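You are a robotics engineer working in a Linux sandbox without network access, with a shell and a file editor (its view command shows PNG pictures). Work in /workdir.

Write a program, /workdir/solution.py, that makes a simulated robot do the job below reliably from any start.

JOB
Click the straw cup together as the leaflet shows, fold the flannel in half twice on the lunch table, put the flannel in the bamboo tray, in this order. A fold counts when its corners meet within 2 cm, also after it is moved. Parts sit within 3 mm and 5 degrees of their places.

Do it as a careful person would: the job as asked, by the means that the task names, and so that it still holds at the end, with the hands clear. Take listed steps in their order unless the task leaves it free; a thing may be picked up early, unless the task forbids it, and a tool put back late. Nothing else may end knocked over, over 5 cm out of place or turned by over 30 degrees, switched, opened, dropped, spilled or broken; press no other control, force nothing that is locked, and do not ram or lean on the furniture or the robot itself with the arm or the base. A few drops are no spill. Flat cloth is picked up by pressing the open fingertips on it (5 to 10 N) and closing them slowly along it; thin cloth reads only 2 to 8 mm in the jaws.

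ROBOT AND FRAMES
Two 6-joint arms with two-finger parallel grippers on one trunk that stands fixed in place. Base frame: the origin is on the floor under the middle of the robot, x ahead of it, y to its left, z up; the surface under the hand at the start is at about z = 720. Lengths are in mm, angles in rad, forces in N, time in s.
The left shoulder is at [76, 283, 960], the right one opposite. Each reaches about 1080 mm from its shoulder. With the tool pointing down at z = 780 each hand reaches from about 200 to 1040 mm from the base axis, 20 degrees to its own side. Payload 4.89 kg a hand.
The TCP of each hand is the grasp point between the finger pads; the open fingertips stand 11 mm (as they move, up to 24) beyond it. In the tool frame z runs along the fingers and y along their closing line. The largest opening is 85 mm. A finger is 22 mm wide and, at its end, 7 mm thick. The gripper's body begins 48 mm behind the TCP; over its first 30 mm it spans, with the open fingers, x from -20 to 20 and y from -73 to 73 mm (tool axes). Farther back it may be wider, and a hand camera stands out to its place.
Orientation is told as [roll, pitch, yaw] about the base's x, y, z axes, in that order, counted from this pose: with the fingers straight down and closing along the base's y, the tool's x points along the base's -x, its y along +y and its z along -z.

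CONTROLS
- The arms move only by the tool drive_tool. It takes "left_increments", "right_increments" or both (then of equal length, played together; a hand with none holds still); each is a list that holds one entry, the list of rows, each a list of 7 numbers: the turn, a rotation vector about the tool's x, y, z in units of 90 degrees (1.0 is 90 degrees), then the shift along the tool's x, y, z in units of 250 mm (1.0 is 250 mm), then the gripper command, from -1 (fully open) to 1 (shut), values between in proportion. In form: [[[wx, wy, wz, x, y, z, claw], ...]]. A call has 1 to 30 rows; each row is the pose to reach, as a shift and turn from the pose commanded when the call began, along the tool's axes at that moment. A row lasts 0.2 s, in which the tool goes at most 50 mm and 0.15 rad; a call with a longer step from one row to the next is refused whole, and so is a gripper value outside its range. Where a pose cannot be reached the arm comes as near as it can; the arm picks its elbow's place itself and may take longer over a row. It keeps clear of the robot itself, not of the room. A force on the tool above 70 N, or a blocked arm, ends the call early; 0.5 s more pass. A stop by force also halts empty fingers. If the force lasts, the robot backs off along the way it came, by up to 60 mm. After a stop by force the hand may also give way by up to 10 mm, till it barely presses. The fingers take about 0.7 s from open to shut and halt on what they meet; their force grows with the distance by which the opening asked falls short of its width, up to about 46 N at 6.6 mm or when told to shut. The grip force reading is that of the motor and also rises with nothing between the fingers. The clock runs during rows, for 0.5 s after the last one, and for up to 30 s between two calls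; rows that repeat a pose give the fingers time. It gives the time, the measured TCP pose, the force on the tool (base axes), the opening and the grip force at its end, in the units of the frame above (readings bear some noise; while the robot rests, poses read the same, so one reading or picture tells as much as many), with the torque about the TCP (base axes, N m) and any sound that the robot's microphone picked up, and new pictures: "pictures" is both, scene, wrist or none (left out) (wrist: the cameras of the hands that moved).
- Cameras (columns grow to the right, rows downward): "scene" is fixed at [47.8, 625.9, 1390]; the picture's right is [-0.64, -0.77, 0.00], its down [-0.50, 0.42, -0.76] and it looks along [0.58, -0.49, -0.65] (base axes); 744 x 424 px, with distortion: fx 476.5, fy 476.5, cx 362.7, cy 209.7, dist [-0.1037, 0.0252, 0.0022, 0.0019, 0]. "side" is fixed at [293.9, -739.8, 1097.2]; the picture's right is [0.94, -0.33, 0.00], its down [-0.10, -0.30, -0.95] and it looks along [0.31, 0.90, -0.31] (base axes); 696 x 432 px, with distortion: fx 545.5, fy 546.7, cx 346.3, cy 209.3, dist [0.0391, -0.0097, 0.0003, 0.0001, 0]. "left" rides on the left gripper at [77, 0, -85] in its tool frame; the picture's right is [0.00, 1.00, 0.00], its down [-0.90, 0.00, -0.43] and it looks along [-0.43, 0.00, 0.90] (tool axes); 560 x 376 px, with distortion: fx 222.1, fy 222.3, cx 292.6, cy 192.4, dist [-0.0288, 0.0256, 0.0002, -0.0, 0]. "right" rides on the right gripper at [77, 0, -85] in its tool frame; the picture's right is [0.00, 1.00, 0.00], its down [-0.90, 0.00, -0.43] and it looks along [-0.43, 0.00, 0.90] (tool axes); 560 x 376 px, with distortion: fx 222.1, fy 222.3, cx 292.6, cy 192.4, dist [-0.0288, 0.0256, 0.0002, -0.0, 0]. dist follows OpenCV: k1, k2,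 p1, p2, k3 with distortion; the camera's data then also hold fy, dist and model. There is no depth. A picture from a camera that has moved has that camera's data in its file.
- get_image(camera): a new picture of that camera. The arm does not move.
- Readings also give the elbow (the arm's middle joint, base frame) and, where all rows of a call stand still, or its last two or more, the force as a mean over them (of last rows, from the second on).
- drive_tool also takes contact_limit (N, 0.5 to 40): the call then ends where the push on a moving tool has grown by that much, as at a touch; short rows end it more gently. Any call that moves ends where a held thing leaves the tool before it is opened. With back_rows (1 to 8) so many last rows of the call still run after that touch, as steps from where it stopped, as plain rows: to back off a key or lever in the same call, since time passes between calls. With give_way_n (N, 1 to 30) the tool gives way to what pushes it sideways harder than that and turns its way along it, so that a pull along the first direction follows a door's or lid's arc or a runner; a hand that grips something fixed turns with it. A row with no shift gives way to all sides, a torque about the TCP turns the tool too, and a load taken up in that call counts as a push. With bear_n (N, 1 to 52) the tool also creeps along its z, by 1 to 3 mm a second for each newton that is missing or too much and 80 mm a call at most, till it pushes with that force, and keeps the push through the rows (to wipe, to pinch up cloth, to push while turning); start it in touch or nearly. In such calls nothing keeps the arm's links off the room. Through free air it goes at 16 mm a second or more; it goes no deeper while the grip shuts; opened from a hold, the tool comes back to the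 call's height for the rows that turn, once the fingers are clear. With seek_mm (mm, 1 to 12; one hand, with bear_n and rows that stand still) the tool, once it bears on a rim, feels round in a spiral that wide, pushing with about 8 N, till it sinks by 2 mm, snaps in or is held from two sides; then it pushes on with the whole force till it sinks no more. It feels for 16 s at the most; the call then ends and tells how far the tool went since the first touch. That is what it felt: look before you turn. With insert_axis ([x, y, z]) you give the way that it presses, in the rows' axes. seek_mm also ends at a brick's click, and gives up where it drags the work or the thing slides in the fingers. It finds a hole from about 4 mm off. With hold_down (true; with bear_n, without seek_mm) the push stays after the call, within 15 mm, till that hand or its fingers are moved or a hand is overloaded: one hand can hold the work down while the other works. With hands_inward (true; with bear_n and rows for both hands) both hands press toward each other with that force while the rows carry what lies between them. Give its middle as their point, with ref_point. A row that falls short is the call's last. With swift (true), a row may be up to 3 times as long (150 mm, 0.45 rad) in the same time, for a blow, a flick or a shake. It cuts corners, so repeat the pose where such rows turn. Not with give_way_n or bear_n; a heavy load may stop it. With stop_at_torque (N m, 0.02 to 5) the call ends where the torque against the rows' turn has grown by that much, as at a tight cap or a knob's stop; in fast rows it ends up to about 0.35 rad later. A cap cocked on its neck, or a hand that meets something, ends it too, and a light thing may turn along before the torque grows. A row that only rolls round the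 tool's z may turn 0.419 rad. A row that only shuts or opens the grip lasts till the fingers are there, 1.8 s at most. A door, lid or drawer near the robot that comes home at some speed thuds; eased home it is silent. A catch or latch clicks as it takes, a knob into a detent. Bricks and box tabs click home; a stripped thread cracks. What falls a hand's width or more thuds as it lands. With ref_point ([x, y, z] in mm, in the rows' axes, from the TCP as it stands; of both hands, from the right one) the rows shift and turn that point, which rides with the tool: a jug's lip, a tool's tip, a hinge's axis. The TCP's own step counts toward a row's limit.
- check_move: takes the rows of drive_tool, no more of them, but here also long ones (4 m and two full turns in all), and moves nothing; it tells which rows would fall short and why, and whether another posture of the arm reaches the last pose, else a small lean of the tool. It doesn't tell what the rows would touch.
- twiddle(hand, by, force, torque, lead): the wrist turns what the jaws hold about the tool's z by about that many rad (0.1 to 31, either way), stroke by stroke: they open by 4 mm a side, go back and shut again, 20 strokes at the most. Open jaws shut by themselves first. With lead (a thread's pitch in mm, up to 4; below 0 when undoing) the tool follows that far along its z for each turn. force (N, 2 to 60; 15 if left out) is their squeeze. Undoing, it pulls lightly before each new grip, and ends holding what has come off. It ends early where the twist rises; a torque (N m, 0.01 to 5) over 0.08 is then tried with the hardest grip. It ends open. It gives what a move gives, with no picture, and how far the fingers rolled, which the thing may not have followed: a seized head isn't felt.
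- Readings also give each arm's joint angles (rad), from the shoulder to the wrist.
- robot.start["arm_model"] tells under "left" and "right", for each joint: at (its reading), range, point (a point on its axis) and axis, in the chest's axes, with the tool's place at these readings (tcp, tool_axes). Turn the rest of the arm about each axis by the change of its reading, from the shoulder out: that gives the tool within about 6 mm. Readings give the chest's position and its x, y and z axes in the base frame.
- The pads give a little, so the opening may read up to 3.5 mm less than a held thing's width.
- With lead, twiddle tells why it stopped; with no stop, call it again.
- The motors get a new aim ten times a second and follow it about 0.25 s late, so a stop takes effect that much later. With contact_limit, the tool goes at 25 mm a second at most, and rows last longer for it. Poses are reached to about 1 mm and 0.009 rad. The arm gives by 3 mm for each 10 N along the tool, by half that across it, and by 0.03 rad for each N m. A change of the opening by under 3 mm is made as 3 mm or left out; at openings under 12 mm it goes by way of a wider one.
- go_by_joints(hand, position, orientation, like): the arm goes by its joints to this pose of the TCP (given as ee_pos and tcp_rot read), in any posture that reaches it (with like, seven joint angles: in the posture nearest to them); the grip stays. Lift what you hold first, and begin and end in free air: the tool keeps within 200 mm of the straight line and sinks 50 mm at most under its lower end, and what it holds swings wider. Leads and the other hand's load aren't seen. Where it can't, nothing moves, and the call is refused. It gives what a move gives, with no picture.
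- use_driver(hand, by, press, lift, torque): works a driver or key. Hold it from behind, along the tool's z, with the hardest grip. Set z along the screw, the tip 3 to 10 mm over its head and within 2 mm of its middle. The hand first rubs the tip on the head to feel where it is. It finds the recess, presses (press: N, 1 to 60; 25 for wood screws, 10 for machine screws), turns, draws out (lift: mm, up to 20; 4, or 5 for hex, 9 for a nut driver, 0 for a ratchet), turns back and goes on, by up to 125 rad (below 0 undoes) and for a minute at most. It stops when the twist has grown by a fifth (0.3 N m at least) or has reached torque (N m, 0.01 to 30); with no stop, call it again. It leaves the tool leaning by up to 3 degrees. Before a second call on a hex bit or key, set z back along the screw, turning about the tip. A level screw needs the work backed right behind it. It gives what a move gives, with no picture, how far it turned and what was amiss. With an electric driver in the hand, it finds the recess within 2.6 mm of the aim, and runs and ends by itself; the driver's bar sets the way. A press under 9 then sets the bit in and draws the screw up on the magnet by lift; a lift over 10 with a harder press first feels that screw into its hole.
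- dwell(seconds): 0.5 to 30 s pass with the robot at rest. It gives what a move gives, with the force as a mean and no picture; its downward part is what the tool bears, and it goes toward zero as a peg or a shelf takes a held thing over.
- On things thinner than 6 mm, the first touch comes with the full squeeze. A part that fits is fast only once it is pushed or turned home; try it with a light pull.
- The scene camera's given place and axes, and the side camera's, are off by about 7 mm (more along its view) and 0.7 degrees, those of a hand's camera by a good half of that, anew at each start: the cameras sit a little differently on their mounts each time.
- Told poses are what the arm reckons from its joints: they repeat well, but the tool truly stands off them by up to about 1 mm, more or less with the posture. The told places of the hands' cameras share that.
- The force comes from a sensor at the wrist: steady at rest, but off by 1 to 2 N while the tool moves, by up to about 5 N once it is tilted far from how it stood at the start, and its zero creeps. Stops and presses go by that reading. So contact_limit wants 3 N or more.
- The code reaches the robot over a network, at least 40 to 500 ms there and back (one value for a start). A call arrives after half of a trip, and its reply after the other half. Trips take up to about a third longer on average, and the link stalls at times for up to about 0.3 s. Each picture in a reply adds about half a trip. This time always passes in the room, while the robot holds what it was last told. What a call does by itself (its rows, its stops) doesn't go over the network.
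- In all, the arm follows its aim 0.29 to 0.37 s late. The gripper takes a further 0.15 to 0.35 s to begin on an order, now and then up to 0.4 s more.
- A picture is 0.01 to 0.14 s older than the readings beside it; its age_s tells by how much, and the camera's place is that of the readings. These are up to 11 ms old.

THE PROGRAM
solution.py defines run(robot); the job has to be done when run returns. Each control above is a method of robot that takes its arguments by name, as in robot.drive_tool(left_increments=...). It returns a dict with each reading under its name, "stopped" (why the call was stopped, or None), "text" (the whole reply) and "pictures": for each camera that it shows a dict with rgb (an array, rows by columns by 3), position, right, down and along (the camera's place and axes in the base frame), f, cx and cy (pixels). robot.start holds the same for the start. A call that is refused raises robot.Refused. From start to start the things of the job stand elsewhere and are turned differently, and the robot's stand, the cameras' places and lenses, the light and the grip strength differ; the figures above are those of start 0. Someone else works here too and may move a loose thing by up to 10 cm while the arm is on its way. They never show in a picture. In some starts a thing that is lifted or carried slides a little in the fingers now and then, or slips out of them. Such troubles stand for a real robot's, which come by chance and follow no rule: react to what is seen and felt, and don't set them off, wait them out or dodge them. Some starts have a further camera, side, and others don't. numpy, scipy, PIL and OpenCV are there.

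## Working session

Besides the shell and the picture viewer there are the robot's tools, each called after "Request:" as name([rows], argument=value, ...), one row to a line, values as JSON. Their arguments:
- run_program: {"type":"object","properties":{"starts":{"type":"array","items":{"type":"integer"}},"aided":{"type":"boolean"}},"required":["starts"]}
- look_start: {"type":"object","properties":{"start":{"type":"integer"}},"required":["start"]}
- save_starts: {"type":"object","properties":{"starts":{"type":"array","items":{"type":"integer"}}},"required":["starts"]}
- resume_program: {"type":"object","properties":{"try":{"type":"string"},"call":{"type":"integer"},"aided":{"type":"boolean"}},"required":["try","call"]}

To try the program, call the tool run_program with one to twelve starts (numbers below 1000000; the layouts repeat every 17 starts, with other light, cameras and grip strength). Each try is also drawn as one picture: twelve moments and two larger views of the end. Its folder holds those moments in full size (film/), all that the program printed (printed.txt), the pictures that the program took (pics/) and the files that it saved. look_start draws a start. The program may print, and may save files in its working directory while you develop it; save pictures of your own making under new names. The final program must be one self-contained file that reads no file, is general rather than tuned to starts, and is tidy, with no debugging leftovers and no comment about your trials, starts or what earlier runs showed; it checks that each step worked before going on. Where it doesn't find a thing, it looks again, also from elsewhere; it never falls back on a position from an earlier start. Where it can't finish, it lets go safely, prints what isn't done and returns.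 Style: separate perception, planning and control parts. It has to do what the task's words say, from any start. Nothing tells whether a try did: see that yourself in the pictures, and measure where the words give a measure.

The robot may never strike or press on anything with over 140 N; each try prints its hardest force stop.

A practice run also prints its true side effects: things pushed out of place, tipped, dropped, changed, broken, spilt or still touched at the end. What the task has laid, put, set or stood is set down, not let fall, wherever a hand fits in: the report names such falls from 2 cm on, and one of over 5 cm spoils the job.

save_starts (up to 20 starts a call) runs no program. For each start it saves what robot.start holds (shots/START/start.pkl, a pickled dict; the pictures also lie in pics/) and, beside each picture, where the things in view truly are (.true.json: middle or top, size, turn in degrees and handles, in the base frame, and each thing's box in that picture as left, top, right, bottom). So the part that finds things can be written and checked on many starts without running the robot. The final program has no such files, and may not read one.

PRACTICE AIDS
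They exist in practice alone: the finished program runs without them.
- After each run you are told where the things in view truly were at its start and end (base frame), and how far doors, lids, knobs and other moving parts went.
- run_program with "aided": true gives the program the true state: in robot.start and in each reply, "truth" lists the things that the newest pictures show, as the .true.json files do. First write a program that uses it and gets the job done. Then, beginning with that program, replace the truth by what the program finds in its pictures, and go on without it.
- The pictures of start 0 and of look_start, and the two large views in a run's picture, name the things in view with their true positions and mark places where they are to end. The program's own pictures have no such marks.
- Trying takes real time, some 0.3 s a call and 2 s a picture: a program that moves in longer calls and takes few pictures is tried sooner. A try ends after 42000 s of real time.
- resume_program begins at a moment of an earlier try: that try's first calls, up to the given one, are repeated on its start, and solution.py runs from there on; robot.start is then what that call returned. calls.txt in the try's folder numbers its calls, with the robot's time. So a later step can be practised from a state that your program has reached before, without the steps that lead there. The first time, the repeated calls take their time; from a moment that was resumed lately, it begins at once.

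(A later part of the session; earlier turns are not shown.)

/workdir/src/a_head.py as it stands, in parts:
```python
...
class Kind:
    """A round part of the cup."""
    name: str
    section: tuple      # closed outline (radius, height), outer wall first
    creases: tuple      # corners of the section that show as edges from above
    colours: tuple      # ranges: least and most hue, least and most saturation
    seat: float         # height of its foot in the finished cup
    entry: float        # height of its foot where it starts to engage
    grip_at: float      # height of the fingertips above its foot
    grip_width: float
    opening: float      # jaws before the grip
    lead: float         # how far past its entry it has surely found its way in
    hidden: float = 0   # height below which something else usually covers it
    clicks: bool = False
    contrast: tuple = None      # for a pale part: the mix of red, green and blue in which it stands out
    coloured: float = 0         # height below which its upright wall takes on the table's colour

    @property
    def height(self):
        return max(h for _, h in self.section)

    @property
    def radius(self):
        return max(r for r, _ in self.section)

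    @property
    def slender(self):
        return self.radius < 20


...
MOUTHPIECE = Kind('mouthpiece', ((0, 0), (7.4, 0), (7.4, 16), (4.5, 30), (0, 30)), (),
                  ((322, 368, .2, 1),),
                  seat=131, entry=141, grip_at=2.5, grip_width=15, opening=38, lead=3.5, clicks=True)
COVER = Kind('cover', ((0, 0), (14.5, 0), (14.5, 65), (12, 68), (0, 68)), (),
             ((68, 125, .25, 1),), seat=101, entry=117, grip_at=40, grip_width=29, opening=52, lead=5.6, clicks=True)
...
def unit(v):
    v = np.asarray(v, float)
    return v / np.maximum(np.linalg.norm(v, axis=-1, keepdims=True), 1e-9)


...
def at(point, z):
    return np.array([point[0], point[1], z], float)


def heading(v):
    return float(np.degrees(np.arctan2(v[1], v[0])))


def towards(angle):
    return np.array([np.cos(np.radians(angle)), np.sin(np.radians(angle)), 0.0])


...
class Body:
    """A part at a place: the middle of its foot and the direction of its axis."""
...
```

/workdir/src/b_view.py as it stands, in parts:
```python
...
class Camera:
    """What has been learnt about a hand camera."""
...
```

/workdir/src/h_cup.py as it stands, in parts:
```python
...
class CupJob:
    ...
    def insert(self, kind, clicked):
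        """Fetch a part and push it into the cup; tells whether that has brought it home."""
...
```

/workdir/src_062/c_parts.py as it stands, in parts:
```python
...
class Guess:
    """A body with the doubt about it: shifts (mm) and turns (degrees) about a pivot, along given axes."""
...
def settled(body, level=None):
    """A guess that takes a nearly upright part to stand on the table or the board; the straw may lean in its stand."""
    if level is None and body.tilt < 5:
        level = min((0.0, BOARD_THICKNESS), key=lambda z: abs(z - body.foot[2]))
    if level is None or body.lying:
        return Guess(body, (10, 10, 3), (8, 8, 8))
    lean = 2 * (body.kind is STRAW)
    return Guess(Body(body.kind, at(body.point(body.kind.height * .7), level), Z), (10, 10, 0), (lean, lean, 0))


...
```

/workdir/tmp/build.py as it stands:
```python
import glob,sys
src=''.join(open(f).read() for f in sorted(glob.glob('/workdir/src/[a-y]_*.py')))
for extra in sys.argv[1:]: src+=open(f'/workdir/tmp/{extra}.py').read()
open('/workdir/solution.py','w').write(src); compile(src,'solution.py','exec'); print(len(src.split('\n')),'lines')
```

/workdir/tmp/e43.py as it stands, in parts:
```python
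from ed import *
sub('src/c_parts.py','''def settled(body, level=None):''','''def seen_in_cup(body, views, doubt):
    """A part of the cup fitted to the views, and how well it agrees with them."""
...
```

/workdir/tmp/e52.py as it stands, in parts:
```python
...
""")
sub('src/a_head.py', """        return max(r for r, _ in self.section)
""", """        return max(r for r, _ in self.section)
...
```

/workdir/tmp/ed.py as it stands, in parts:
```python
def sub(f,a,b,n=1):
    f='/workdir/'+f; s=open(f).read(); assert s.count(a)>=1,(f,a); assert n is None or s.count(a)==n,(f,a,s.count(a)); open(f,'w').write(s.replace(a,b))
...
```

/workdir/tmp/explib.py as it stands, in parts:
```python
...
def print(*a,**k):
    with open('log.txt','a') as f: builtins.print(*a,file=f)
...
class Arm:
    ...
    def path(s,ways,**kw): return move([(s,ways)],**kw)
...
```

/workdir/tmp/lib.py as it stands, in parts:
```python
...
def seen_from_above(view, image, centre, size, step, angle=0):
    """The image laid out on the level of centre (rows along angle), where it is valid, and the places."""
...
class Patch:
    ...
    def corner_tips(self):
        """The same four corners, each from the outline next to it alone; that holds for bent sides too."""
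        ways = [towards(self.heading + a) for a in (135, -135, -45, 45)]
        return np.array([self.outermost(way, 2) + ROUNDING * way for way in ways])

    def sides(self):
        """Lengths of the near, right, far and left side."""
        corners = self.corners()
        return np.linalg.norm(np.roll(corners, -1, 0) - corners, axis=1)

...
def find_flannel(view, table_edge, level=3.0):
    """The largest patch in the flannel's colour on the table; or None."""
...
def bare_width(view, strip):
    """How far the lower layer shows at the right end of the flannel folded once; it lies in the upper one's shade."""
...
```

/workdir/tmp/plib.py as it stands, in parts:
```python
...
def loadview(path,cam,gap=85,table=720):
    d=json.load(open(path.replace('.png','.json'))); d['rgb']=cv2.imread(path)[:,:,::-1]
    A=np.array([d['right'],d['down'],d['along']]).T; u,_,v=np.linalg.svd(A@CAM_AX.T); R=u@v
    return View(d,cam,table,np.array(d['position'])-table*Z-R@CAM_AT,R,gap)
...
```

```bash
cd /workdir/tmp; cat > e53.py <<'EOF'
from ed import sub
sub('src/c_parts.py', """    if level is None or body.lying:
        return Guess(body, (10, 10, 3), (8, 8, 8))
""", """    if body.lying and body.kind.dip:
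        axis = unit(towards(heading(body.axis)) - np.tan(np.radians(np.clip(body.tilt - 90, *body.kind.dip))) * Z)
        return Guess(Body(body.kind, body.middle - axis * body.kind.height / 2, axis), (10, 10, 3), (0, 0, 8))
    if level is None or body.lying:
        return Guess(body, (10, 10, 3), (8, 8, 8))
""")
sub('src/a_head.py', """    coloured: float = 0         # height below which its upright wall takes on the table's colour
""", """    coloured: float = 0         # height below which its upright wall takes on the table's colour
    dip: tuple = None           # for a tapering part: least and most slope of its axis when it lies
""")
sub('src/a_head.py', """                  ((322, 368, .2, 1),),
                  seat=131, entry=141, grip_at=2.5, grip_width=15, opening=38, lead=3.5, clicks=True)
""", """                  ((322, 368, .2, 1),), seat=131, entry=141, grip_at=2.5, grip_width=15, opening=38, lead=3.5,
                  clicks=True, dip=(7, 12))
""")
EOF
python3 e53.py; cd ..; cat tmp/f1view.py; cat > tmp/v632.py <<'EOF'
import sys; sys.path.insert(0,'/workdir/tmp')
from plib import *
d=glob.glob(f'/workdir/runs/{sys.argv[1]}')[0]; edge=float(sys.argv[2]); cam=Camera(); ims=[]
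for f in sorted(glob.glob(d+'/pics/*_right.png'))[1:6]: loadview(f,cam)
for n,lev in zip(sys.argv[3::2],sys.argv[4::2]):
    v=loadview(f'{d}/pics/{n}_right.png',cam); p=find_flannel(v,edge,float(lev))
    print(n,p.sides(),p.heading,p.corner_tips()[:,:2].ravel(), bare_width(v,p) if lev=='5' else '')
    c=at(p.centre,float(lev)); im=np.dstack([seen_from_above(v,v.rgb[...,k],c,(200,340),.4)[0] for k in (2,1,0)])
    ims.append((im[::-1,::-1]*200).clip(0,255).astype(np.uint8))
while len(ims)%2: ims.append(0*ims[0])
cv2.imwrite('/tmp/a.png',np.vstack([np.hstack(ims[i:i+2]) for i in range(0,len(ims),2)]))
EOF
python3 tmp/v632.py 064_start632 450 298 5 306 5 321 12 325 12
```

```text
import sys; sys.path.insert(0,'/workdir/tmp')
from inhand import *
def looks(pats,stage):
    """views at lies_neatly(stage), with the true corners"""
    for d in sorted(sum((glob.glob(f'/workdir/runs/{p}') for p in pats),[])):
        pics=sorted(glob.glob(d+'/pics/*_right.png'))[1:]
        if not pics: continue
        L=open(d+'/log.txt').read().split('\n'); cam=Camera(); n=-1; view(pics[0],cam,85); st=None
        for i,l in enumerate(L):
            if re.match(r'   [\d.]+ r n',l) and ' wrist ' in l: n+=1
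            m=re.search(r'EDGE ([\d.]+).*mount (\[.*?\]) table ([\d.]+)',l)
            if m: cam.mount=np.array(eval(m[2]))/[1,1,1,57,57,57]; table=float(m[3]); edge=float(m[1])
            if l.startswith('>> lies_neatly'): st=int(l.split()[-1])
            if l.startswith('<< lies_neatly'): st=None
            if l.startswith('   CLOTH seen') and st==stage and n<len(pics):
                yield d[-3:],view(pics[n],cam,85,table),np.array(eval(re.search(r'\[\[.*?\]\]',l)[0]),float),edge
if __name__=='__main__':
    T=[]
    for nm,v,C,edge in looks(sys.argv[1].split(','),1):
        c=C[np.argmin(C[:,1])]*[1,1,0]+[55,45,8]
        im,_,pl=seen_from_above(v,v.rgb,c,(170,150),.55)
        im=(np.clip(im*.9,0,1)*255).astype(np.uint8)[...,::-1].copy()
        for k in C:
            q=v.on_level(v.project(k),8)-pl[0,0]; cv2.circle(im,(int(q[1]/.55),int(q[0]/.55)),3,(255,0,0),1)
        cv2.putText(im,nm,(5,20),0,.6,(0,0,0),2); T.append(im[:305,:270])
    T=T[:18]; T+=[0*T[0]]*(-len(T)%6)
    cv2.imwrite('/tmp/a.png',np.vstack([np.hstack(T[i:i+6]) for i in range(0,len(T),6)]))
298 [299.93 147.43 307.14 146.45] 0.0 [ 533.83  171.91  538.83 -130.71  684.17 -144.71  684.74  175.34] 18.0
306 [303.04 146.51 306.18 145.3 ] 0.0 [ 531.83  170.31  538.83 -136.31  686.68 -143.81  684.68  174.81] 15.5
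321 [136.69 148.31 144.75 141.35] 2.4263358116149902 [529.92 164.54 530.    17.65 690.82  27.49 681.   172.75] 
325 [181.11 194.45 144.78  75.76] 41.6725959777832 [451.08  98.31 498.12 -48.23 617.1   60.51 515.77 167.98] 
```

View /tmp/a.png

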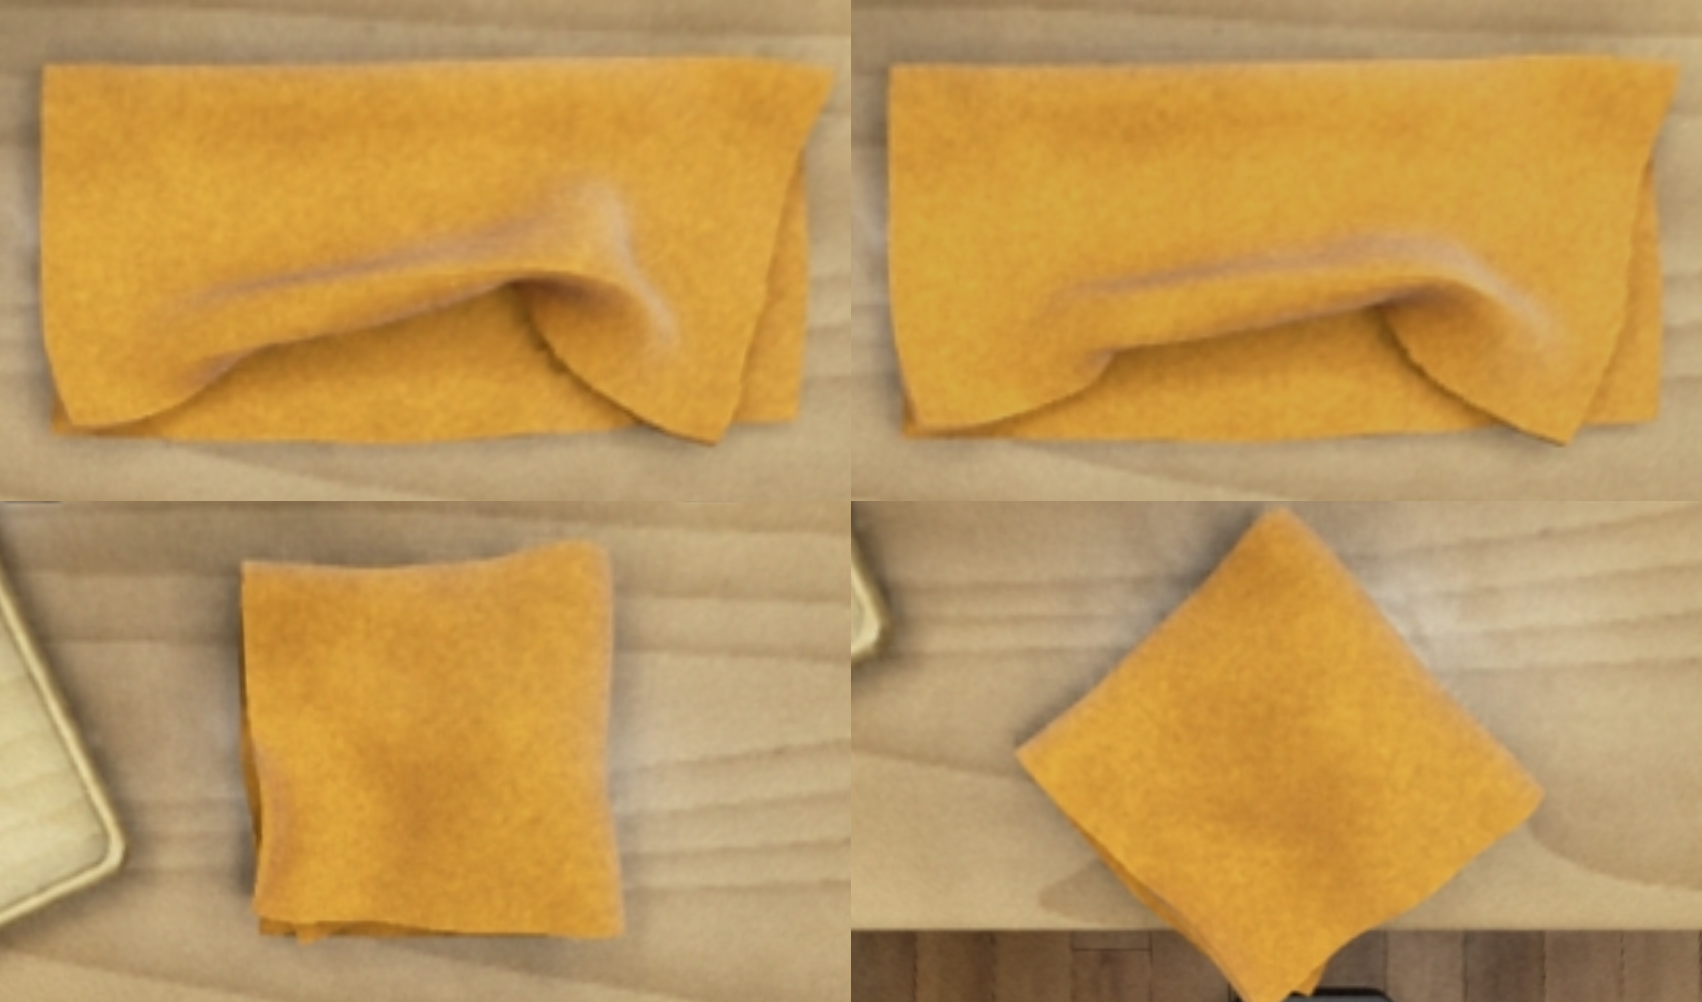

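```bash
cd /workdir && awk 'length>120 {print FILENAME": "FNR}' src/*.py; wc -l src/*.py; grep -n "slender\|dip" src/*.py
```

```text
   251 src/a_head.py
    98 src/b_view.py
   301 src/c_parts.py
   196 src/d_table.py
   231 src/e_plan.py
   214 src/f_clothplan.py
   218 src/g_control.py
   386 src/h_cup.py
   270 src/i_flannel.py
    23 src/j_run.py
  2188 total
src/a_head.py:82:    dip: tuple = None           # for a tapering part: least and most slope of its axis when it lies
src/a_head.py:93:    def slender(self):
src/a_head.py:112:                  clicks=True, dip=(7, 12))
src/c_parts.py:261:    if body.lying and body.kind.dip:
src/c_parts.py:262:        axis = unit(towards(heading(body.axis)) - np.tan(np.radians(np.clip(body.tilt - 90, *body.kind.dip))) * Z)
src/g_control.py:115:        """Set a slender part down at ever more places around, where dragging its tip would only swing it.
src/h_cup.py:306:            if kind.slender:
src/h_cup.py:310:        if not entered() and not kind.slender:
```

```bash
cd /workdir && cat src/h_cup.py
```

```text
# ---------------------------------------------------------------------------
# The job: the cup
# ---------------------------------------------------------------------------

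class Lookout:
    """The right hand's camera keeps the scene up to date."""

    POSTS = ((600, -210, 0, 0), (600, -210, 0, 25), (520, -480, 0, 15), (650, -50, 30, 10), (600, -350, -70, 10))

    def __init__(self, rig, scene):
        self.rig, self.arm, self.scene = rig, rig.right, scene
        self.ruled_out = {}     # by kind: a place where it has just been missed

    def overviews(self):
        """Ever more pictures from high up."""
        views = []
        for x, y, yaw, lean in self.POSTS:
            way = Way(np.array([x, y, 335.0]), leaned(pointing_down(yaw), towards(yaw), lean))
            views.append(self.arm.look(*self.arm.over_to(way)))
            yield views

    def views_around(self, middle, height):
        arm = self.arm
        ways = [camera_above(middle - .18 * height * towards(yaw), height, yaw)
                for yaw in heading(middle - arm.base) + np.array([-90, 0, 90])]
        return [arm.look(*arm.over_to(way, height - 85)) for way in ways]

    def search(self, kind, views):
        scene = self.scene
        if kind is HOLDER and scene.in_cup:
            face = search_seated(scene.cup_face, views, scene.may_hold_a_part)
            return face and Body(HOLDER, at(face.foot, 0), Z)
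        missed = self.ruled_out.get(kind)
        return search(kind, views, lambda place: scene.may_hold_a_part(place)
                      and (missed is None or distance(place, missed) > 20), scene.bodies.get(kind))

    def search_widely(self, kind):
        for views in self.overviews():
            body = self.search(kind, views[-1:])
            if body:
                return body
        raise Trouble(f'the {kind.name} is nowhere to be seen')

    def survey(self):
        """Find the table's edge, the parts and the board; then gauge the table's height and the camera."""
        scene = self.scene
        for views in self.overviews():
            if len(views) > 1:
                scene.edge = scene.edge or find_table_edge(views[-1])
            if scene.edge and len(views) > 1:
                found = {kind: scene.bodies.get(kind) or self.search(kind, views[-2:]) for kind in (HOLDER,) + PARTS}
                scene.bodies = {kind: body for kind, body in found.items() if body}
                if len(scene.bodies) > 3:
                    middle = np.median([body.foot for body in scene.bodies.values()], 0)
                    scene.board = find_rectangle(views, BOARD_SIDES, at(middle, BOARD_THICKNESS), 130)
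                if scene.board and len(scene.bodies) == len(found):
                    break
        if not scene.board or HOLDER not in scene.bodies:
            raise Trouble('the holder or the board with the parts is nowhere to be seen')
        self.gauge_table()
        self.gauge_camera()
        scene.edge = find_table_edge(views[1]) or scene.edge

    def gauge_table(self):
        arm, spot = self.arm, assembly_spot(self.scene)
        arm.go(*arm.over_to(Way(at(spot, 50), pointing_down(0), 14)))
        if not arm.touch(at(spot, 0), 4):
            raise Trouble('the table is not where it was seen')
        level = arm.tcp[2] - finger_reach(arm.gap)
        if abs(level) > 2.5:
            self.rig.set_table_level(level)

    def gauge_camera(self):
        """Views from three sides tell how the camera sits on the hand, and just where the parts are."""
        scene = self.scene
        views = self.views_around(np.mean([body.foot for body in scene.bodies.values()], 0), 275)
        self.note_board(views)
        for _ in range(2):
            seen = [self.search(kind, views) for kind in (HOLDER,) + PARTS]
            guesses = [settled(body, scene.sure_level(body)) for body in seen if body]
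            if len(guesses) < 3:
                guesses = [settled(body, scene.sure_level(body)) for body in scene.bodies.values()]
            scene.bodies.update({body.kind: body for body in fit(guesses, views, calibrate=True)})
        scene.handles = handle_heading(scene.bodies[HOLDER], views)
        self.note_board(views)

    def note_board(self, views):
        scene = self.scene
        scene.move_board(find_rectangle(views, BOARD_SIDES, scene.board.centre, 110) or scene.board)
        straw = scene.bodies.get(STRAW)
        if straw and straw.tilt < 20 and STRAW not in scene.in_cup:
            scene.stand = at(straw.point(STAND_TOP - BOARD_THICKNESS), 0)

    def take_stock(self):
        """After things have moved: find the cup, the loose parts and the board anew."""
        scene = self.scene
        views = self.views_around((2 * scene.board.centre + scene.cup) / 3, 330)
        scene.bodies[HOLDER] = self.search(HOLDER, views) or self.search_widely(HOLDER)
        for kind in PARTS[len(scene.in_cup):][:1]:      # the next part may have slipped into its place
            if seen_in_cup(Body(kind, at(scene.cup, kind.seat), Z), views, (2, 2, 6))[1] > .3:
                scene.in_cup.append(kind)
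        for kind in PARTS[len(scene.in_cup):]:
            body = self.search(kind, views)
            if body:
                scene.bodies[kind] = body
        scene.handles = handle_heading(scene.bodies[HOLDER], views)
        if scene.in_cup:
            scene.place_cup(scene.cup)
        self.note_board(views)

    def close_views(self, body):
        """From either side of the part, and from where the hand comes down on it."""
        arm, scene = self.arm, self.scene
        grasp, obstacles = plan_grasp(scene, body, arm.base, arm.yaw), scene.obstacles()
        axes = pointing_down(attitude(grasp.axes, heading(body.foot - arm.base))[1])
        places = [body.middle + axes @ offset for offset in ([-45, 42, 0], [-45, -42, 0], [0, 0, 0])]
        level = max([90] + [passing_height(obstacles, a, b, 30) for a, b in zip(places, places[1:])])
        crossing = max(level, passing_height(obstacles, arm.aim.place, places[0], 45))
        return [arm.look(*arm.over_to(Way(at(place, level), axes, max(body.kind.opening, 60)), height))
                for place, height in zip(places, (crossing, level, level))]

    def look_closely(self, kind):
        """Find a loose part from just above it; where it has gone, follow it."""
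        scene = self.scene
        self.ruled_out = {}
        for _ in range(4):
            if kind not in scene.bodies:
                scene.bodies[kind] = self.search_widely(kind)
            body = scene.bodies[kind]
            views = self.close_views(body)
            found = search(kind, views, lambda place: distance(place, body.middle) < 40, body)
            if found and distance(found.middle, body.middle) < 20:
                scene.bodies[kind], = fit([settled(found)], views, (2, 1.2))
                if kind is HOLDER:
                    scene.handles = handle_heading(found, views)
                self.ruled_out = {}
                return scene.bodies[kind]
            if not found and kind is not HOLDER:
                self.ruled_out = {kind: scene.bodies.pop(kind).middle}
            self.take_stock()
        raise Trouble(f'the {kind.name} cannot be found from near by')

    def is_still_there(self, body):
        view = self.arm.look()
        seen, = fit([Guess(body, (3, 3, 0), (1, 1, 1))], [view], (4, 2, 1.2))
        return distance(seen.middle, body.middle) < (5 if body.lying else 3) and agreement(seen, [view]) > .2

    def sight_cup(self, kind, axes_for_cup, below):
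        """Find a part of the cup with the camera right above it; gives the picture.

        The hand or its load reaches so far below the TCP.
        """
        arm, scene = self.arm, self.scene
        for _ in range(3):
            axes = axes_for_cup()
            obstacles = scene.obstacles()
            place = scene.cup - axes @ CAMERA_PLACE
            level = max(scene.cup_top + 18 + below, passing_height(obstacles, place, scene.cup, below + 6))
            crossing = max(level, passing_height(obstacles, arm.aim.place, place, below + 6))
            view = arm.look(*arm.over_to(Way(at(place, level), axes), crossing), step=30)
            body, score = seen_in_cup(scene.bodies[kind], [view], (8, 8, 0))
            if score > .22 and distance(body.foot, scene.cup) < 5:
                scene.place_cup(body.foot)
                return view
            scene.place_cup((self.search(HOLDER, [view]) or self.search_widely(HOLDER)).foot)
            scene.handles = handle_heading(scene.bodies[HOLDER], [view])
        raise Trouble(f'the {kind.name} is not to be seen in the cup')

    def check_cup(self, kind):
        self.arm.go(Way(opening=WIDE_OPEN))
        self.sight_cup(kind, lambda: pointing_down(self.arm.yaw), 24)


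class CupJob:
    """The right hand moves the holder off the flannel's strip of table and builds the cup in it."""

    MATE = {LINER: HOLDER, BAND: LINER, LID: LINER, STRAW: LID, MOUTHPIECE: STRAW, COVER: LID}

    def __init__(self, rig, scene, lookout):
        self.rig, self.arm, self.scene, self.lookout = rig, rig.right, scene, lookout

    def reach_for(self, kind):
        """Bring the open fingers round a loose part; gives the part and the grasp."""
        arm, scene = self.arm, self.scene
        for _ in range(3):
            body = self.lookout.look_closely(kind)
            grasp = plan_grasp(scene, body, arm.base, arm.yaw)
            level = max(arm.aim.place[2], grasp.place[2] + 30) + (50 if body.tilt > 5 else 0)
            above = grasp.place + body.way_in * (level - grasp.place[2]) / body.way_in[2]
            arm.go(*arm.over_to(grasp._replace(place=above), level), step=30)
            if not arm.touch(grasp.place, 6, step=5) and self.lookout.is_still_there(body):
                return body, grasp
            arm.go(Way(above), step=25)
            self.lookout.take_stock()
        raise Trouble(f'the {kind.name} does not stay where it is seen')

    def holds(self, kind):
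        return abs(self.arm.gap - kind.grip_width) < 3

    def move_holder(self):
        """Carry the empty holder by a handle to the assembly spot."""
        arm, scene = self.arm, self.scene
        for _ in range(3):
            holder, _ = self.reach_for(HOLDER)
            arm.go(Way(opening=0), hold=1, lenient=True)
            self.check_hold(HOLDER)
            spot, obstacles = assembly_spot(scene), scene.obstacles(HOLDER)
            corner = np.array([spot[0], holder.foot[1], 0])
            level = max(passing_height(obstacles, a, b, 0) for a, b in ((holder.foot, corner), (corner, spot)))
            yaws = np.linspace(arm.yaw, np.copysign(90, arm.yaw), 5)
            arm.go(by_the_handle(at(holder.foot, level), yaws[0]), *(by_the_handle(at(corner, level), y) for y in yaws),
                   by_the_handle(at(spot, level), yaws[-1]), by_the_handle(at(spot, 12), yaws[-1]), step=30)
            self.check_hold(HOLDER)
            arm.touch(by_the_handle(at(spot, -2), yaws[-1]).place, 4, step=3)
            arm.go(Way(opening=HOLDER.opening), lenient=True)
            scene.bodies[HOLDER], scene.handles = Body(HOLDER, spot, Z), 90.0
            if distance(self.lookout.look_closely(HOLDER).foot, spot) < 60:
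                return
        raise Trouble('the holder cannot be carried aside')

    def lay_aside(self, body, held):
        """Carry a held, lying part to where the holder first stood, and lay it with its top end toward the robot."""
        arm, scene = self.arm, self.scene
        spot, below = scene.free_spot, arm.aim.place[2] - scene.level(body.middle)[0]
        level = passing_height(scene.obstacles(body.kind), body.middle, spot, below + 6, radius=90)
        spin = np.clip(wrap(arm.yaw + 180 - heading(body.axis)), -130, 130) - arm.yaw
        arm.go(arm.risen(level), Way(at(spot, level), turn(Z, spin) @ arm.aim.axes),
               Way(at(spot, below + 14)), step=30)
        arm.touch(at(spot, below - 3), 4, step=3)
        scene.bodies[body.kind] = held.carried(arm.tcp, arm.tool_axes)
        arm.go(Way(opening=min(arm.gap + 20, WIDE_OPEN)), hold=2, lenient=True)

    def pick_up(self, kind):
        """Gives the part in the tool frame, and the grasp."""
        arm = self.arm
        for _ in range(3):
            body, grasp = self.reach_for(kind)
            arm.go(Way(opening=0), hold=1, lenient=True)
            held = body.seen_from(arm.tcp, arm.tool_axes)
            if arm.laden and body.lying and angle_between(grasp.axes[:, 2], -Z) < 1:
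                self.lay_aside(body, held)
            elif self.holds(kind):
                axis = unit(held.axis * [1, 0, 1])
                return Body(kind, held.point(kind.grip_at) * [1, 0, 1] - axis * kind.grip_at, axis), grasp
            else:
                break
        raise Trouble(f'the {kind.name} is not between the fingers')

    def bring_over_cup(self, held):
        """Carry the part to the cup and look at both; gives the part in the tool frame anew."""
        arm, scene, kind = self.arm, self.scene, held.kind
        if angle_between(held.axis, -Z) < 30:
            view = self.lookout.sight_cup(self.MATE[kind], lambda: fitting_attitudes(scene, held, arm.base)[0],
                                          held.foot[2])
        else:
            level = scene.cup_top + 50 + kind.grip_at
            arm.go(arm.risen(level), step=25)
            for axes in fitting_attitudes(scene, held, arm.base):
                ways = [Way(at(scene.cup, z) - axes @ held.foot, axes) for z in (level - kind.grip_at, kind.seat - 8)]
                if arm.can_reach(*ways):
                    break
            else:
                raise Trouble(f'the arm cannot hold the {kind.name} upright over the cup')
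            view = arm.look(ways[0], step=30)
        self.check_hold(kind)
        return fit_in_hand(held, view)

    def check_hold(self, kind):
        if not self.holds(kind):
            raise Trouble(f'the {kind.name} has slipped out of the fingers')

    def upright_over_cup(self, held, z):
        """The pose that holds a part upright with its foot at this height over the cup's middle."""
        axis = self.arm.aim.axes @ held.axis
        axes = turn(np.cross(axis, Z), angle_between(axis, Z)) @ self.arm.aim.axes
        return Way(at(self.scene.cup, z) - axes @ held.foot, axes)

    def aim_straw(self, held):
        """Just above the lid and a little beside its hole, one picture shows both that and the straw's tip."""
        way = self.upright_over_cup(held, STRAW.entry + 9)
        view = self.arm.look(way._replace(place=way.place + 9 * way.axes[:, 1]), step=15)
        lid, = fit([Guess(self.scene.bodies[LID], (2, 2, 0))], [view], (2, 1.2))
        self.scene.place_cup(lid.foot)
        return fit_in_hand(held, view)

    def lower_into_cup(self, held):
        """Tells whether the part went past the rim that it enters, and down to near its seat."""
        arm, kind = self.arm, held.kind

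        def foot_level():
            return (arm.tcp + arm.tool_axes @ held.foot)[2]

        def entered():
            return foot_level() < kind.entry - kind.lead

        def sink():
            return arm.touch(at(arm.aim.place, self.upright_over_cup(held, kind.seat - 12).place[2]), 9, step=4)

        hover = self.upright_over_cup(held, self.scene.cup_top + 16)
        arm.go(hover._replace(place=at(hover.place, arm.aim.place[2])), hover, step=25)
        if kind is STRAW:
            held = self.aim_straw(held)
        start = self.upright_over_cup(held, kind.entry + 4)
        if not arm.go(start, step=5, contact_limit=5):
            arm.centre(held.foot, self.scene.cup)
            if kind.slender:
                arm.tap_for_hole(start.place[2] - 4, kind.lead)
            elif not sink():
                raise Trouble(f'the {kind.name} met nothing where the cup should be')
        if not entered() and not kind.slender:
            arm.feel_for_hole()
        if entered() and arm.force[2] < 4:
            sink()
        self.check_hold(kind)
        return entered() and foot_level() < kind.seat + 12

    def press_from_above(self, kind, done):
        """Push a part that sits loosely in the cup home with the fingertips on its top."""
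        arm, scene = self.arm, self.scene
        rim = max(r for r, h in kind.section if h == kind.height)
        gap = 2 * rim - 4 if rim > 20 else 0
        top = kind.seat + kind.height + finger_reach(gap)
        axes = pointing_down(nearest_yaw(towards(scene.handles + 90), 0))
        arm.go(*arm.over_to(Way(at(scene.cup, top + 22), axes, gap), top + 60), hold=1)
        resting = arm.force[2]
        if not arm.touch(at(scene.cup, top - 6), 4):
            scene.lose(kind)
            raise Trouble(f'the {kind.name} is not on the cup')
        arm.press(CLICK_FORCE if kind.clicks else SEATING_FORCE, resting, done)
        standing_out = arm.tcp[2] - top
        arm.shift(40 * Z)
        if standing_out > 3 and not done():
            raise Trouble(f'the {kind.name} does not go home')

    def insert(self, kind, clicked):
        """Fetch a part and push it into the cup; tells whether that has brought it home."""
        arm, scene = self.arm, self.scene
        if kind not in scene.bodies or scene.bodies[kind].lying:
            self.lookout.check_cup(self.MATE[kind])
        held, grasp = self.pick_up(kind)
        del scene.bodies[kind]
        try:
            for remaining in (2, 1, 0):
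                held = self.bring_over_cup(held)
                resting = arm.force[2]
                if self.lower_into_cup(held) or clicked():
                    break
                arm.shift(25 * Z, step=15)
                if not remaining:
                    raise Trouble(f'the {kind.name} catches on the rim')
        except Trouble:
            if arm.laden:
                self.take_back(kind, grasp)
            raise
        upright = angle_between(held.axis, -Z) < 30
        arm.press(SIDEWAYS_FORCE if not upright else CLICK_FORCE if kind.clicks else SEATING_FORCE, resting, clicked)
        scene.in_cup.append(kind)
        scene.place_cup(scene.cup)
        arm.go(Way(opening=kind.opening), hold=1, lenient=True)
        away = -arm.aim.axes[:, 2] * (kind.height - kind.grip_at + 15 if upright else kind.radius + 25)
        arm.go(Way(arm.aim.place + away), Way(arm.aim.place + away + (0 if upright else 80) * Z), step=20)
        return clicked() or upright and not kind.clicks

    def take_back(self, kind, grasp):
        """After a mishap: bring a part that is still held above its old place, where it can be set down."""
        level = self.scene.cup_top + kind.grip_at + 50
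        self.arm.go(*self.arm.over_to(Way(at(grasp.place, level), grasp.axes), level), step=30, lenient=True)

    def add(self, kind):
        clicks = self.rig.clicks

        def clicked():
            return self.rig.clicks > clicks

        if kind in self.scene.in_cup or not self.insert(kind, clicked):
            self.press_from_above(kind, clicked)

    def clear_the_strip(self):
        persist(self.rig, self.move_holder, 5, self.lookout.take_stock)

    def assemble(self):
        for kind in PARTS:
            persist(self.rig, partial(self.add, kind), 6, self.lookout.take_stock)
        self.lookout.check_cup(COVER)
```

```bash
cd /workdir && cat src/g_control.py; sed -n 68,120p src/a_head.py; diff src_062/h_cup.py src/h_cup.py
```

```text
# ---------------------------------------------------------------------------
# Control
# ---------------------------------------------------------------------------

class Arm:
    """One arm: its readings, the pose last commanded, and its simple moves."""

    def __init__(self, rig, side):
        self.rig, self.side, self.camera = rig, side, Camera()
        self.base = at(rig.robot.start['arm_model'][side]['point'][0], 0)
        self.aim = Way(self.tcp, self.tool_axes, WIDE_OPEN)

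    def reading(self, name):
        return np.array(self.rig.readings[f'{self.side}_{name}'], float)

    @property
    def tcp(self):
        return self.reading('ee_pos') - self.rig.table_height * Z

    @property
    def tool_axes(self):
        return Rotation.from_euler('xyz', self.reading('tcp_rot')).as_matrix() @ pointing_down(0)

    @property
    def gap(self):
        return float(self.reading('finger_gap'))

    @property
    def force(self):
        return self.reading('contact_force')

    @property
    def laden(self):
        return self.gap > 1.5 and self.reading('grip_force') > 4

    @property
    def yaw(self):
        return attitude(self.aim.axes, heading(self.aim.place - self.base))[1]

    def take_pose_as_aim(self):
        self.aim = Way(self.tcp, self.tool_axes, self.aim.opening)

    def row(self, way):
        turning = Rotation.from_matrix(self.aim.axes.T @ way.axes).as_rotvec() / (np.pi / 2)
        shift = (way.place - self.aim.place) @ self.aim.axes / 250
        return [float(v) for v in (*turning, *shift, np.clip(1 - 2 * way.opening / WIDE_OPEN, -1, 1))]

    def between(self, start, end, count):
        """Poses from one to another, turning the way that the wrist's last joint allows."""
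        (lean, yaw), (last_lean, last_yaw) = (attitude(w.axes, heading(w.place - self.base)) for w in (start, end))
        return [Way(start.place + t * (end.place - start.place),
                    Rotation.from_rotvec(lean + t * (last_lean - lean)).as_matrix()
                    @ pointing_down(yaw + t * (last_yaw - yaw)), end.opening)
                for t in np.arange(1, count + 1) / count]

    def rows_needed(self, start, end, step):
        axes = [start.axes] + [way.axes for way in self.between(start, end, 6)]
        turning = 6 * max(Rotation.from_matrix(a.T @ b).magnitude() for a, b in zip(axes, axes[1:]))
        return max(1, int(np.ceil(max(np.linalg.norm(end.place - start.place) / step, turning / .135))))

    def can_reach(self, *ways):
        rows, start = [], self.aim
        for way in ways:
            way = way._replace(opening=self.aim.opening)
            rows += [self.row(w) for w in self.between(start, way, 4)]
            start = way
        return 'short' not in self.rig.robot.check_move(**{f'{self.side}_increments': [rows]})['text']

    def go(self, *ways, **options):
        return self.rig.drive({self: ways}, **options)

    def look(self, *ways, **options):
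        """Move, come to rest and take a picture."""
        self.go(*(ways or [Way()]), hold=2, pictures='wrist', **options)
        return View(self.rig.pictures[self.side], self.camera, self.rig.table_height,
                    self.tcp, self.tool_axes, self.gap)

    def risen(self, level):
        return within_reach(self.aim._replace(place=at(self.aim.place, max(level, self.aim.place[2]))), self.base)

    def over_to(self, way, level=TRAVEL_LEVEL):
        """The ways that rise to a level, cross, and come down to a pose, or as near to it as the arm reaches."""
        level = max(level, min(self.aim.place[2], way.place[2]))
        above = way._replace(place=at(way.place, max(level, way.place[2])))
        return [self.risen(level), within_reach(above, self.base), within_reach(way, self.base)]

    def shift(self, by, **options):
        return self.go(Way(self.aim.place + by), **options)

    def touch(self, place, force, step=4):
        """Move toward a place; tells whether something was met on the way."""
        return self.go(Way(place), step=step, contact_limit=force)

    def centre(self, point, target):
        """Bring a point of the tool frame exactly above a target."""
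        for _ in range(3):
            error = (target - self.tcp - self.tool_axes @ point) * [1, 1, 0]
            if np.linalg.norm(error) < .25:
                break
            self.shift(error, hold=1)

    def press(self, force, resting, until):
        """Push down, by steps, till the force has grown this much or a condition holds; then ease off."""
        start = self.tcp[2]
        for share in (.5, .8, 1, 1, 1):
            missing = share * force - (self.force[2] - resting)
            if until() or start - self.tcp[2] > 9 or (share == 1 and missing < 2):
                break
            self.shift(-GIVE * abs(self.aim.axes[2, 2]).clip(.5) * max(missing, 2) * Z, step=3, hold=1)
        for _ in range(3):
            if self.force[2] - resting > 4:
                self.shift(GIVE * (self.force[2] - resting) * Z)

    def tap_for_hole(self, rim, lead):
        """Set a slender part down at ever more places around, where dragging its tip would only swing it.

        rim is the hand's level when the tip meets the rim. It ends where the tip goes well past that.
        """
        middle = self.aim.place
        around = [radius * towards(angle) for radius, step in ((1.8, 60), (3.6, 30)) for angle in range(0, 360, step)]
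        for offset in [0 * X] + around:
            self.go(Way(at(self.aim.place, rim + 4)), Way(at(middle + offset, rim + 4)), hold=1)
            if not self.touch(at(middle + offset, rim - lead - 4), 3.5, step=1.5) or self.tcp[2] < rim - min(lead, 9):
                return

    def feel_for_hole(self):
        self.go(Way(), hold=2, bear_n=12, seek_mm=4, insert_axis=[float(v) for v in -Z @ self.aim.axes])
        self.shift(Z * GIVE * max(self.force[2], 0))
        self.take_pose_as_aim()

    def let_go(self):
        """Set down whatever the fingers hold, open them and rise."""
        if self.aim.opening == WIDE_OPEN and self.tcp[2] > TRAVEL_LEVEL:
            return
        self.take_pose_as_aim()
        if self.laden:
            self.go(Way(at(self.aim.place, 28)), step=4, contact_limit=5, lenient=True)
        self.go(Way(opening=min(self.gap + 24, WIDE_OPEN)), hold=2, lenient=True)
        self.go(self.risen(TRAVEL_LEVEL), step=25, lenient=True)


class Rig:
    """The robot: plays ways as rows, for one arm or both together."""

    def __init__(self, robot):
        self.robot, self.readings, self.pictures = robot, robot.start, {}
        self.table_height, self.clicks = TABLE_HEIGHT, 0
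        self.left, self.right = Arm(self, 'left'), Arm(self, 'right')

    def set_table_level(self, z):
        self.table_height += z
        for arm in (self.left, self.right):
            arm.aim = arm.aim._replace(place=arm.aim.place - z * Z)

    def drive(self, paths, step=45, hold=0, pictures=None, lenient=False, **options):
        """Tells whether the move was stopped; a stop that the options do not ask for is a Trouble."""
        poses = {arm: [arm.aim] for arm in paths}
        for ways in zip(*paths.values()):
            ends = {arm: Way(*(old if new is None else new for old, new in zip(poses[arm][-1], way)))
                    for arm, way in zip(paths, ways)}
            count = max(arm.rows_needed(poses[arm][-1], ends[arm], step) for arm in paths)
            for arm in paths:
                poses[arm] += arm.between(poses[arm][-1], ends[arm], count)
        poses = {arm: rows[1:] + rows[-1:] * hold for arm, rows in poses.items()}
        while any(poses.values()):
            count = min(self._rows_for_a_call(arm, rows) for arm, rows in poses.items())
            wanted = {'pictures': pictures} if pictures and all(len(rows) == count for rows in poses.values()) else {}
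            stopped = self._play({arm: rows[:count] for arm, rows in poses.items()}, lenient, **options, **wanted)
            loosened = re.search(r'row (\d+).*left the tool', str(stopped))
            if loosened:        # whether the hold is lost is told by the opening, after the move
                return self.drive({arm: rows[max(int(loosened[1]) - 1, 0):] for arm, rows in poses.items()},
                                  step, 0, pictures, lenient, **options)
            if stopped and not (options or lenient):
                raise Trouble(f'a move was stopped: {stopped}')
            if stopped:
                return True
            poses = {arm: rows[count:] for arm, rows in poses.items()}
        return False

    @staticmethod
    def _rows_for_a_call(arm, rows):
        turned = [Rotation.from_matrix(arm.aim.axes.T @ way.axes).magnitude() for way in rows[:30]]
        return next((i for i, angle in enumerate(turned) if angle > 2.9), len(turned))

    def _play(self, poses, lenient, **options):
        rows = {f'{arm.side}_increments': [[arm.row(way) for way in ways]] for arm, ways in poses.items()}
        try:
            reply = self.robot.drive_tool(**rows, **options)
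        except self.robot.Refused as refusal:
            raise Trouble(f'a move was refused: {refusal}') from refusal
        self.readings, self.pictures = reply, reply.get('pictures', {})
        self.clicks += any(sound in str(reply.get('heard', '')) for sound in ('snap', 'click'))
        for arm, ways in poses.items():
            arm.aim = ways[-1]
        short = [arm for arm in poses if f'{arm.side} hand out of reach' in reply['text']]
        for arm in poses:
            adrift = np.linalg.norm(arm.force) < 2.5 and np.linalg.norm(arm.tcp - arm.aim.place) > 2
            if reply['stopped'] or short or adrift:
                arm.take_pose_as_aim()
        if short and not lenient:
            raise Trouble(f'the {short[0].side} hand does not reach')
        return reply['stopped'] or bool(short)


def persist(rig, step, tries, recover=None):
    """Run a step till it ends without a Trouble; after one, the hands let go and recover prepares the next go."""
    for attempt in range(tries):
        try:
            if attempt and recover:
                recover()
            return step()
        except Trouble:
            for arm in (rig.left, rig.right):
                arm.let_go()
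            if attempt == tries - 1:
                raise


    name: str
    section: tuple      # closed outline (radius, height), outer wall first
    creases: tuple      # corners of the section that show as edges from above
    colours: tuple      # ranges: least and most hue, least and most saturation
    seat: float         # height of its foot in the finished cup
    entry: float        # height of its foot where it starts to engage
    grip_at: float      # height of the fingertips above its foot
    grip_width: float
    opening: float      # jaws before the grip
    lead: float         # how far past its entry it has surely found its way in
    hidden: float = 0   # height below which something else usually covers it
    clicks: bool = False
    contrast: tuple = None      # for a pale part: the mix of red, green and blue in which it stands out
    coloured: float = 0         # height below which its upright wall takes on the table's colour
    dip: tuple = None           # for a tapering part: least and most slope of its axis when it lies

    @property
    def height(self):
        return max(h for _, h in self.section)

    @property
    def radius(self):
        return max(r for r, _ in self.section)

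    @property
    def slender(self):
        return self.radius < 20


HOLDER = Kind('holder', ((0, 0), (34, 0), (34, 46), (30.5, 46), (30.5, 8), (0, 8)), (2, 3),
              ((150, 186, .2, 1),), seat=0, entry=0, grip_at=44, grip_width=6, opening=44, lead=0, hidden=14)
LINER = Kind('liner', ((0, 0), (30, 0), (30, 90), (27.5, 90), (27.5, 3), (0, 3)), (2, 3),
             ((0, 360, 0, .27),), seat=8, entry=46, grip_at=66, grip_width=60, opening=82, lead=7, hidden=56,
             contrast=(0, 0, 1), coloured=89)
BAND = Kind('band', ((30.5, 0), (33.5, 0), (33.5, 14), (30.5, 14)), (),
            ((250, 320, .16, 1),), seat=46, entry=98, grip_at=3, grip_width=67, opening=85, lead=7)
LID = Kind('lid', ((4.5, 0), (33, 0), (33, 14), (11, 14), (11, 28), (4.5, 28)), (5,),
           ((45, 66, .45, 1), (41, 66, .6, 1), (38, 66, .78, 1)),
           seat=89, entry=98, grip_at=15.5, grip_width=22, opening=48, lead=3.15, clicks=True)
STRAW = Kind('straw', ((0, 0), (4, 0), (4, 100), (8, 100), (8, 114), (4, 114), (4, 124), (0, 124)), (),
             ((186, 225, .2, 1),), seat=17, entry=117, grip_at=101, grip_width=16, opening=38, lead=21, hidden=42,
             contrast=(-1, 0, 1), coloured=100)
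MOUTHPIECE = Kind('mouthpiece', ((0, 0), (7.4, 0), (7.4, 16), (4.5, 30), (0, 30)), (),
                  ((322, 368, .2, 1),), seat=131, entry=141, grip_at=2.5, grip_width=15, opening=38, lead=3.5,
                  clicks=True, dip=(7, 12))
COVER = Kind('cover', ((0, 0), (14.5, 0), (14.5, 65), (12, 68), (0, 68)), (),
             ((68, 125, .25, 1),), seat=101, entry=117, grip_at=40, grip_width=29, opening=52, lead=5.6, clicks=True)
PARTS = (LINER, BAND, LID, STRAW, MOUTHPIECE, COVER)    # in the leaflet's order


class Trouble(Exception):
    """A step cannot be finished."""

306,307c306,307
<             if kind is STRAW:
<                 arm.tap_for_hole(start.place[2] - 4, kind.lead + 4)
---
>             if kind.slender:
>                 arm.tap_for_hole(start.place[2] - 4, kind.lead)
310c310
<         if not entered() and kind is not STRAW:
---
>         if not entered() and not kind.slender:
```

```bash
cd /workdir && python3 tmp/build.py dbg && timeout 500 python3 tmp/mock.py 3 2>&1 | tail -30
```

```text
2276 lines
Not done: put the flannel in the tray (the flannel has fallen onto the tray).
3 time 617 calls 232 pics 59 {'holder': [545.0, -478.0, 7.0], 'mouthpiece': [545.0, -478.0, 120.0], 'cover': [545.0, -478.0, 90.0]}
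```

```bash
cd /workdir && python3 tmp/build.py dbg cuponly
```

```text
2278 lines
```

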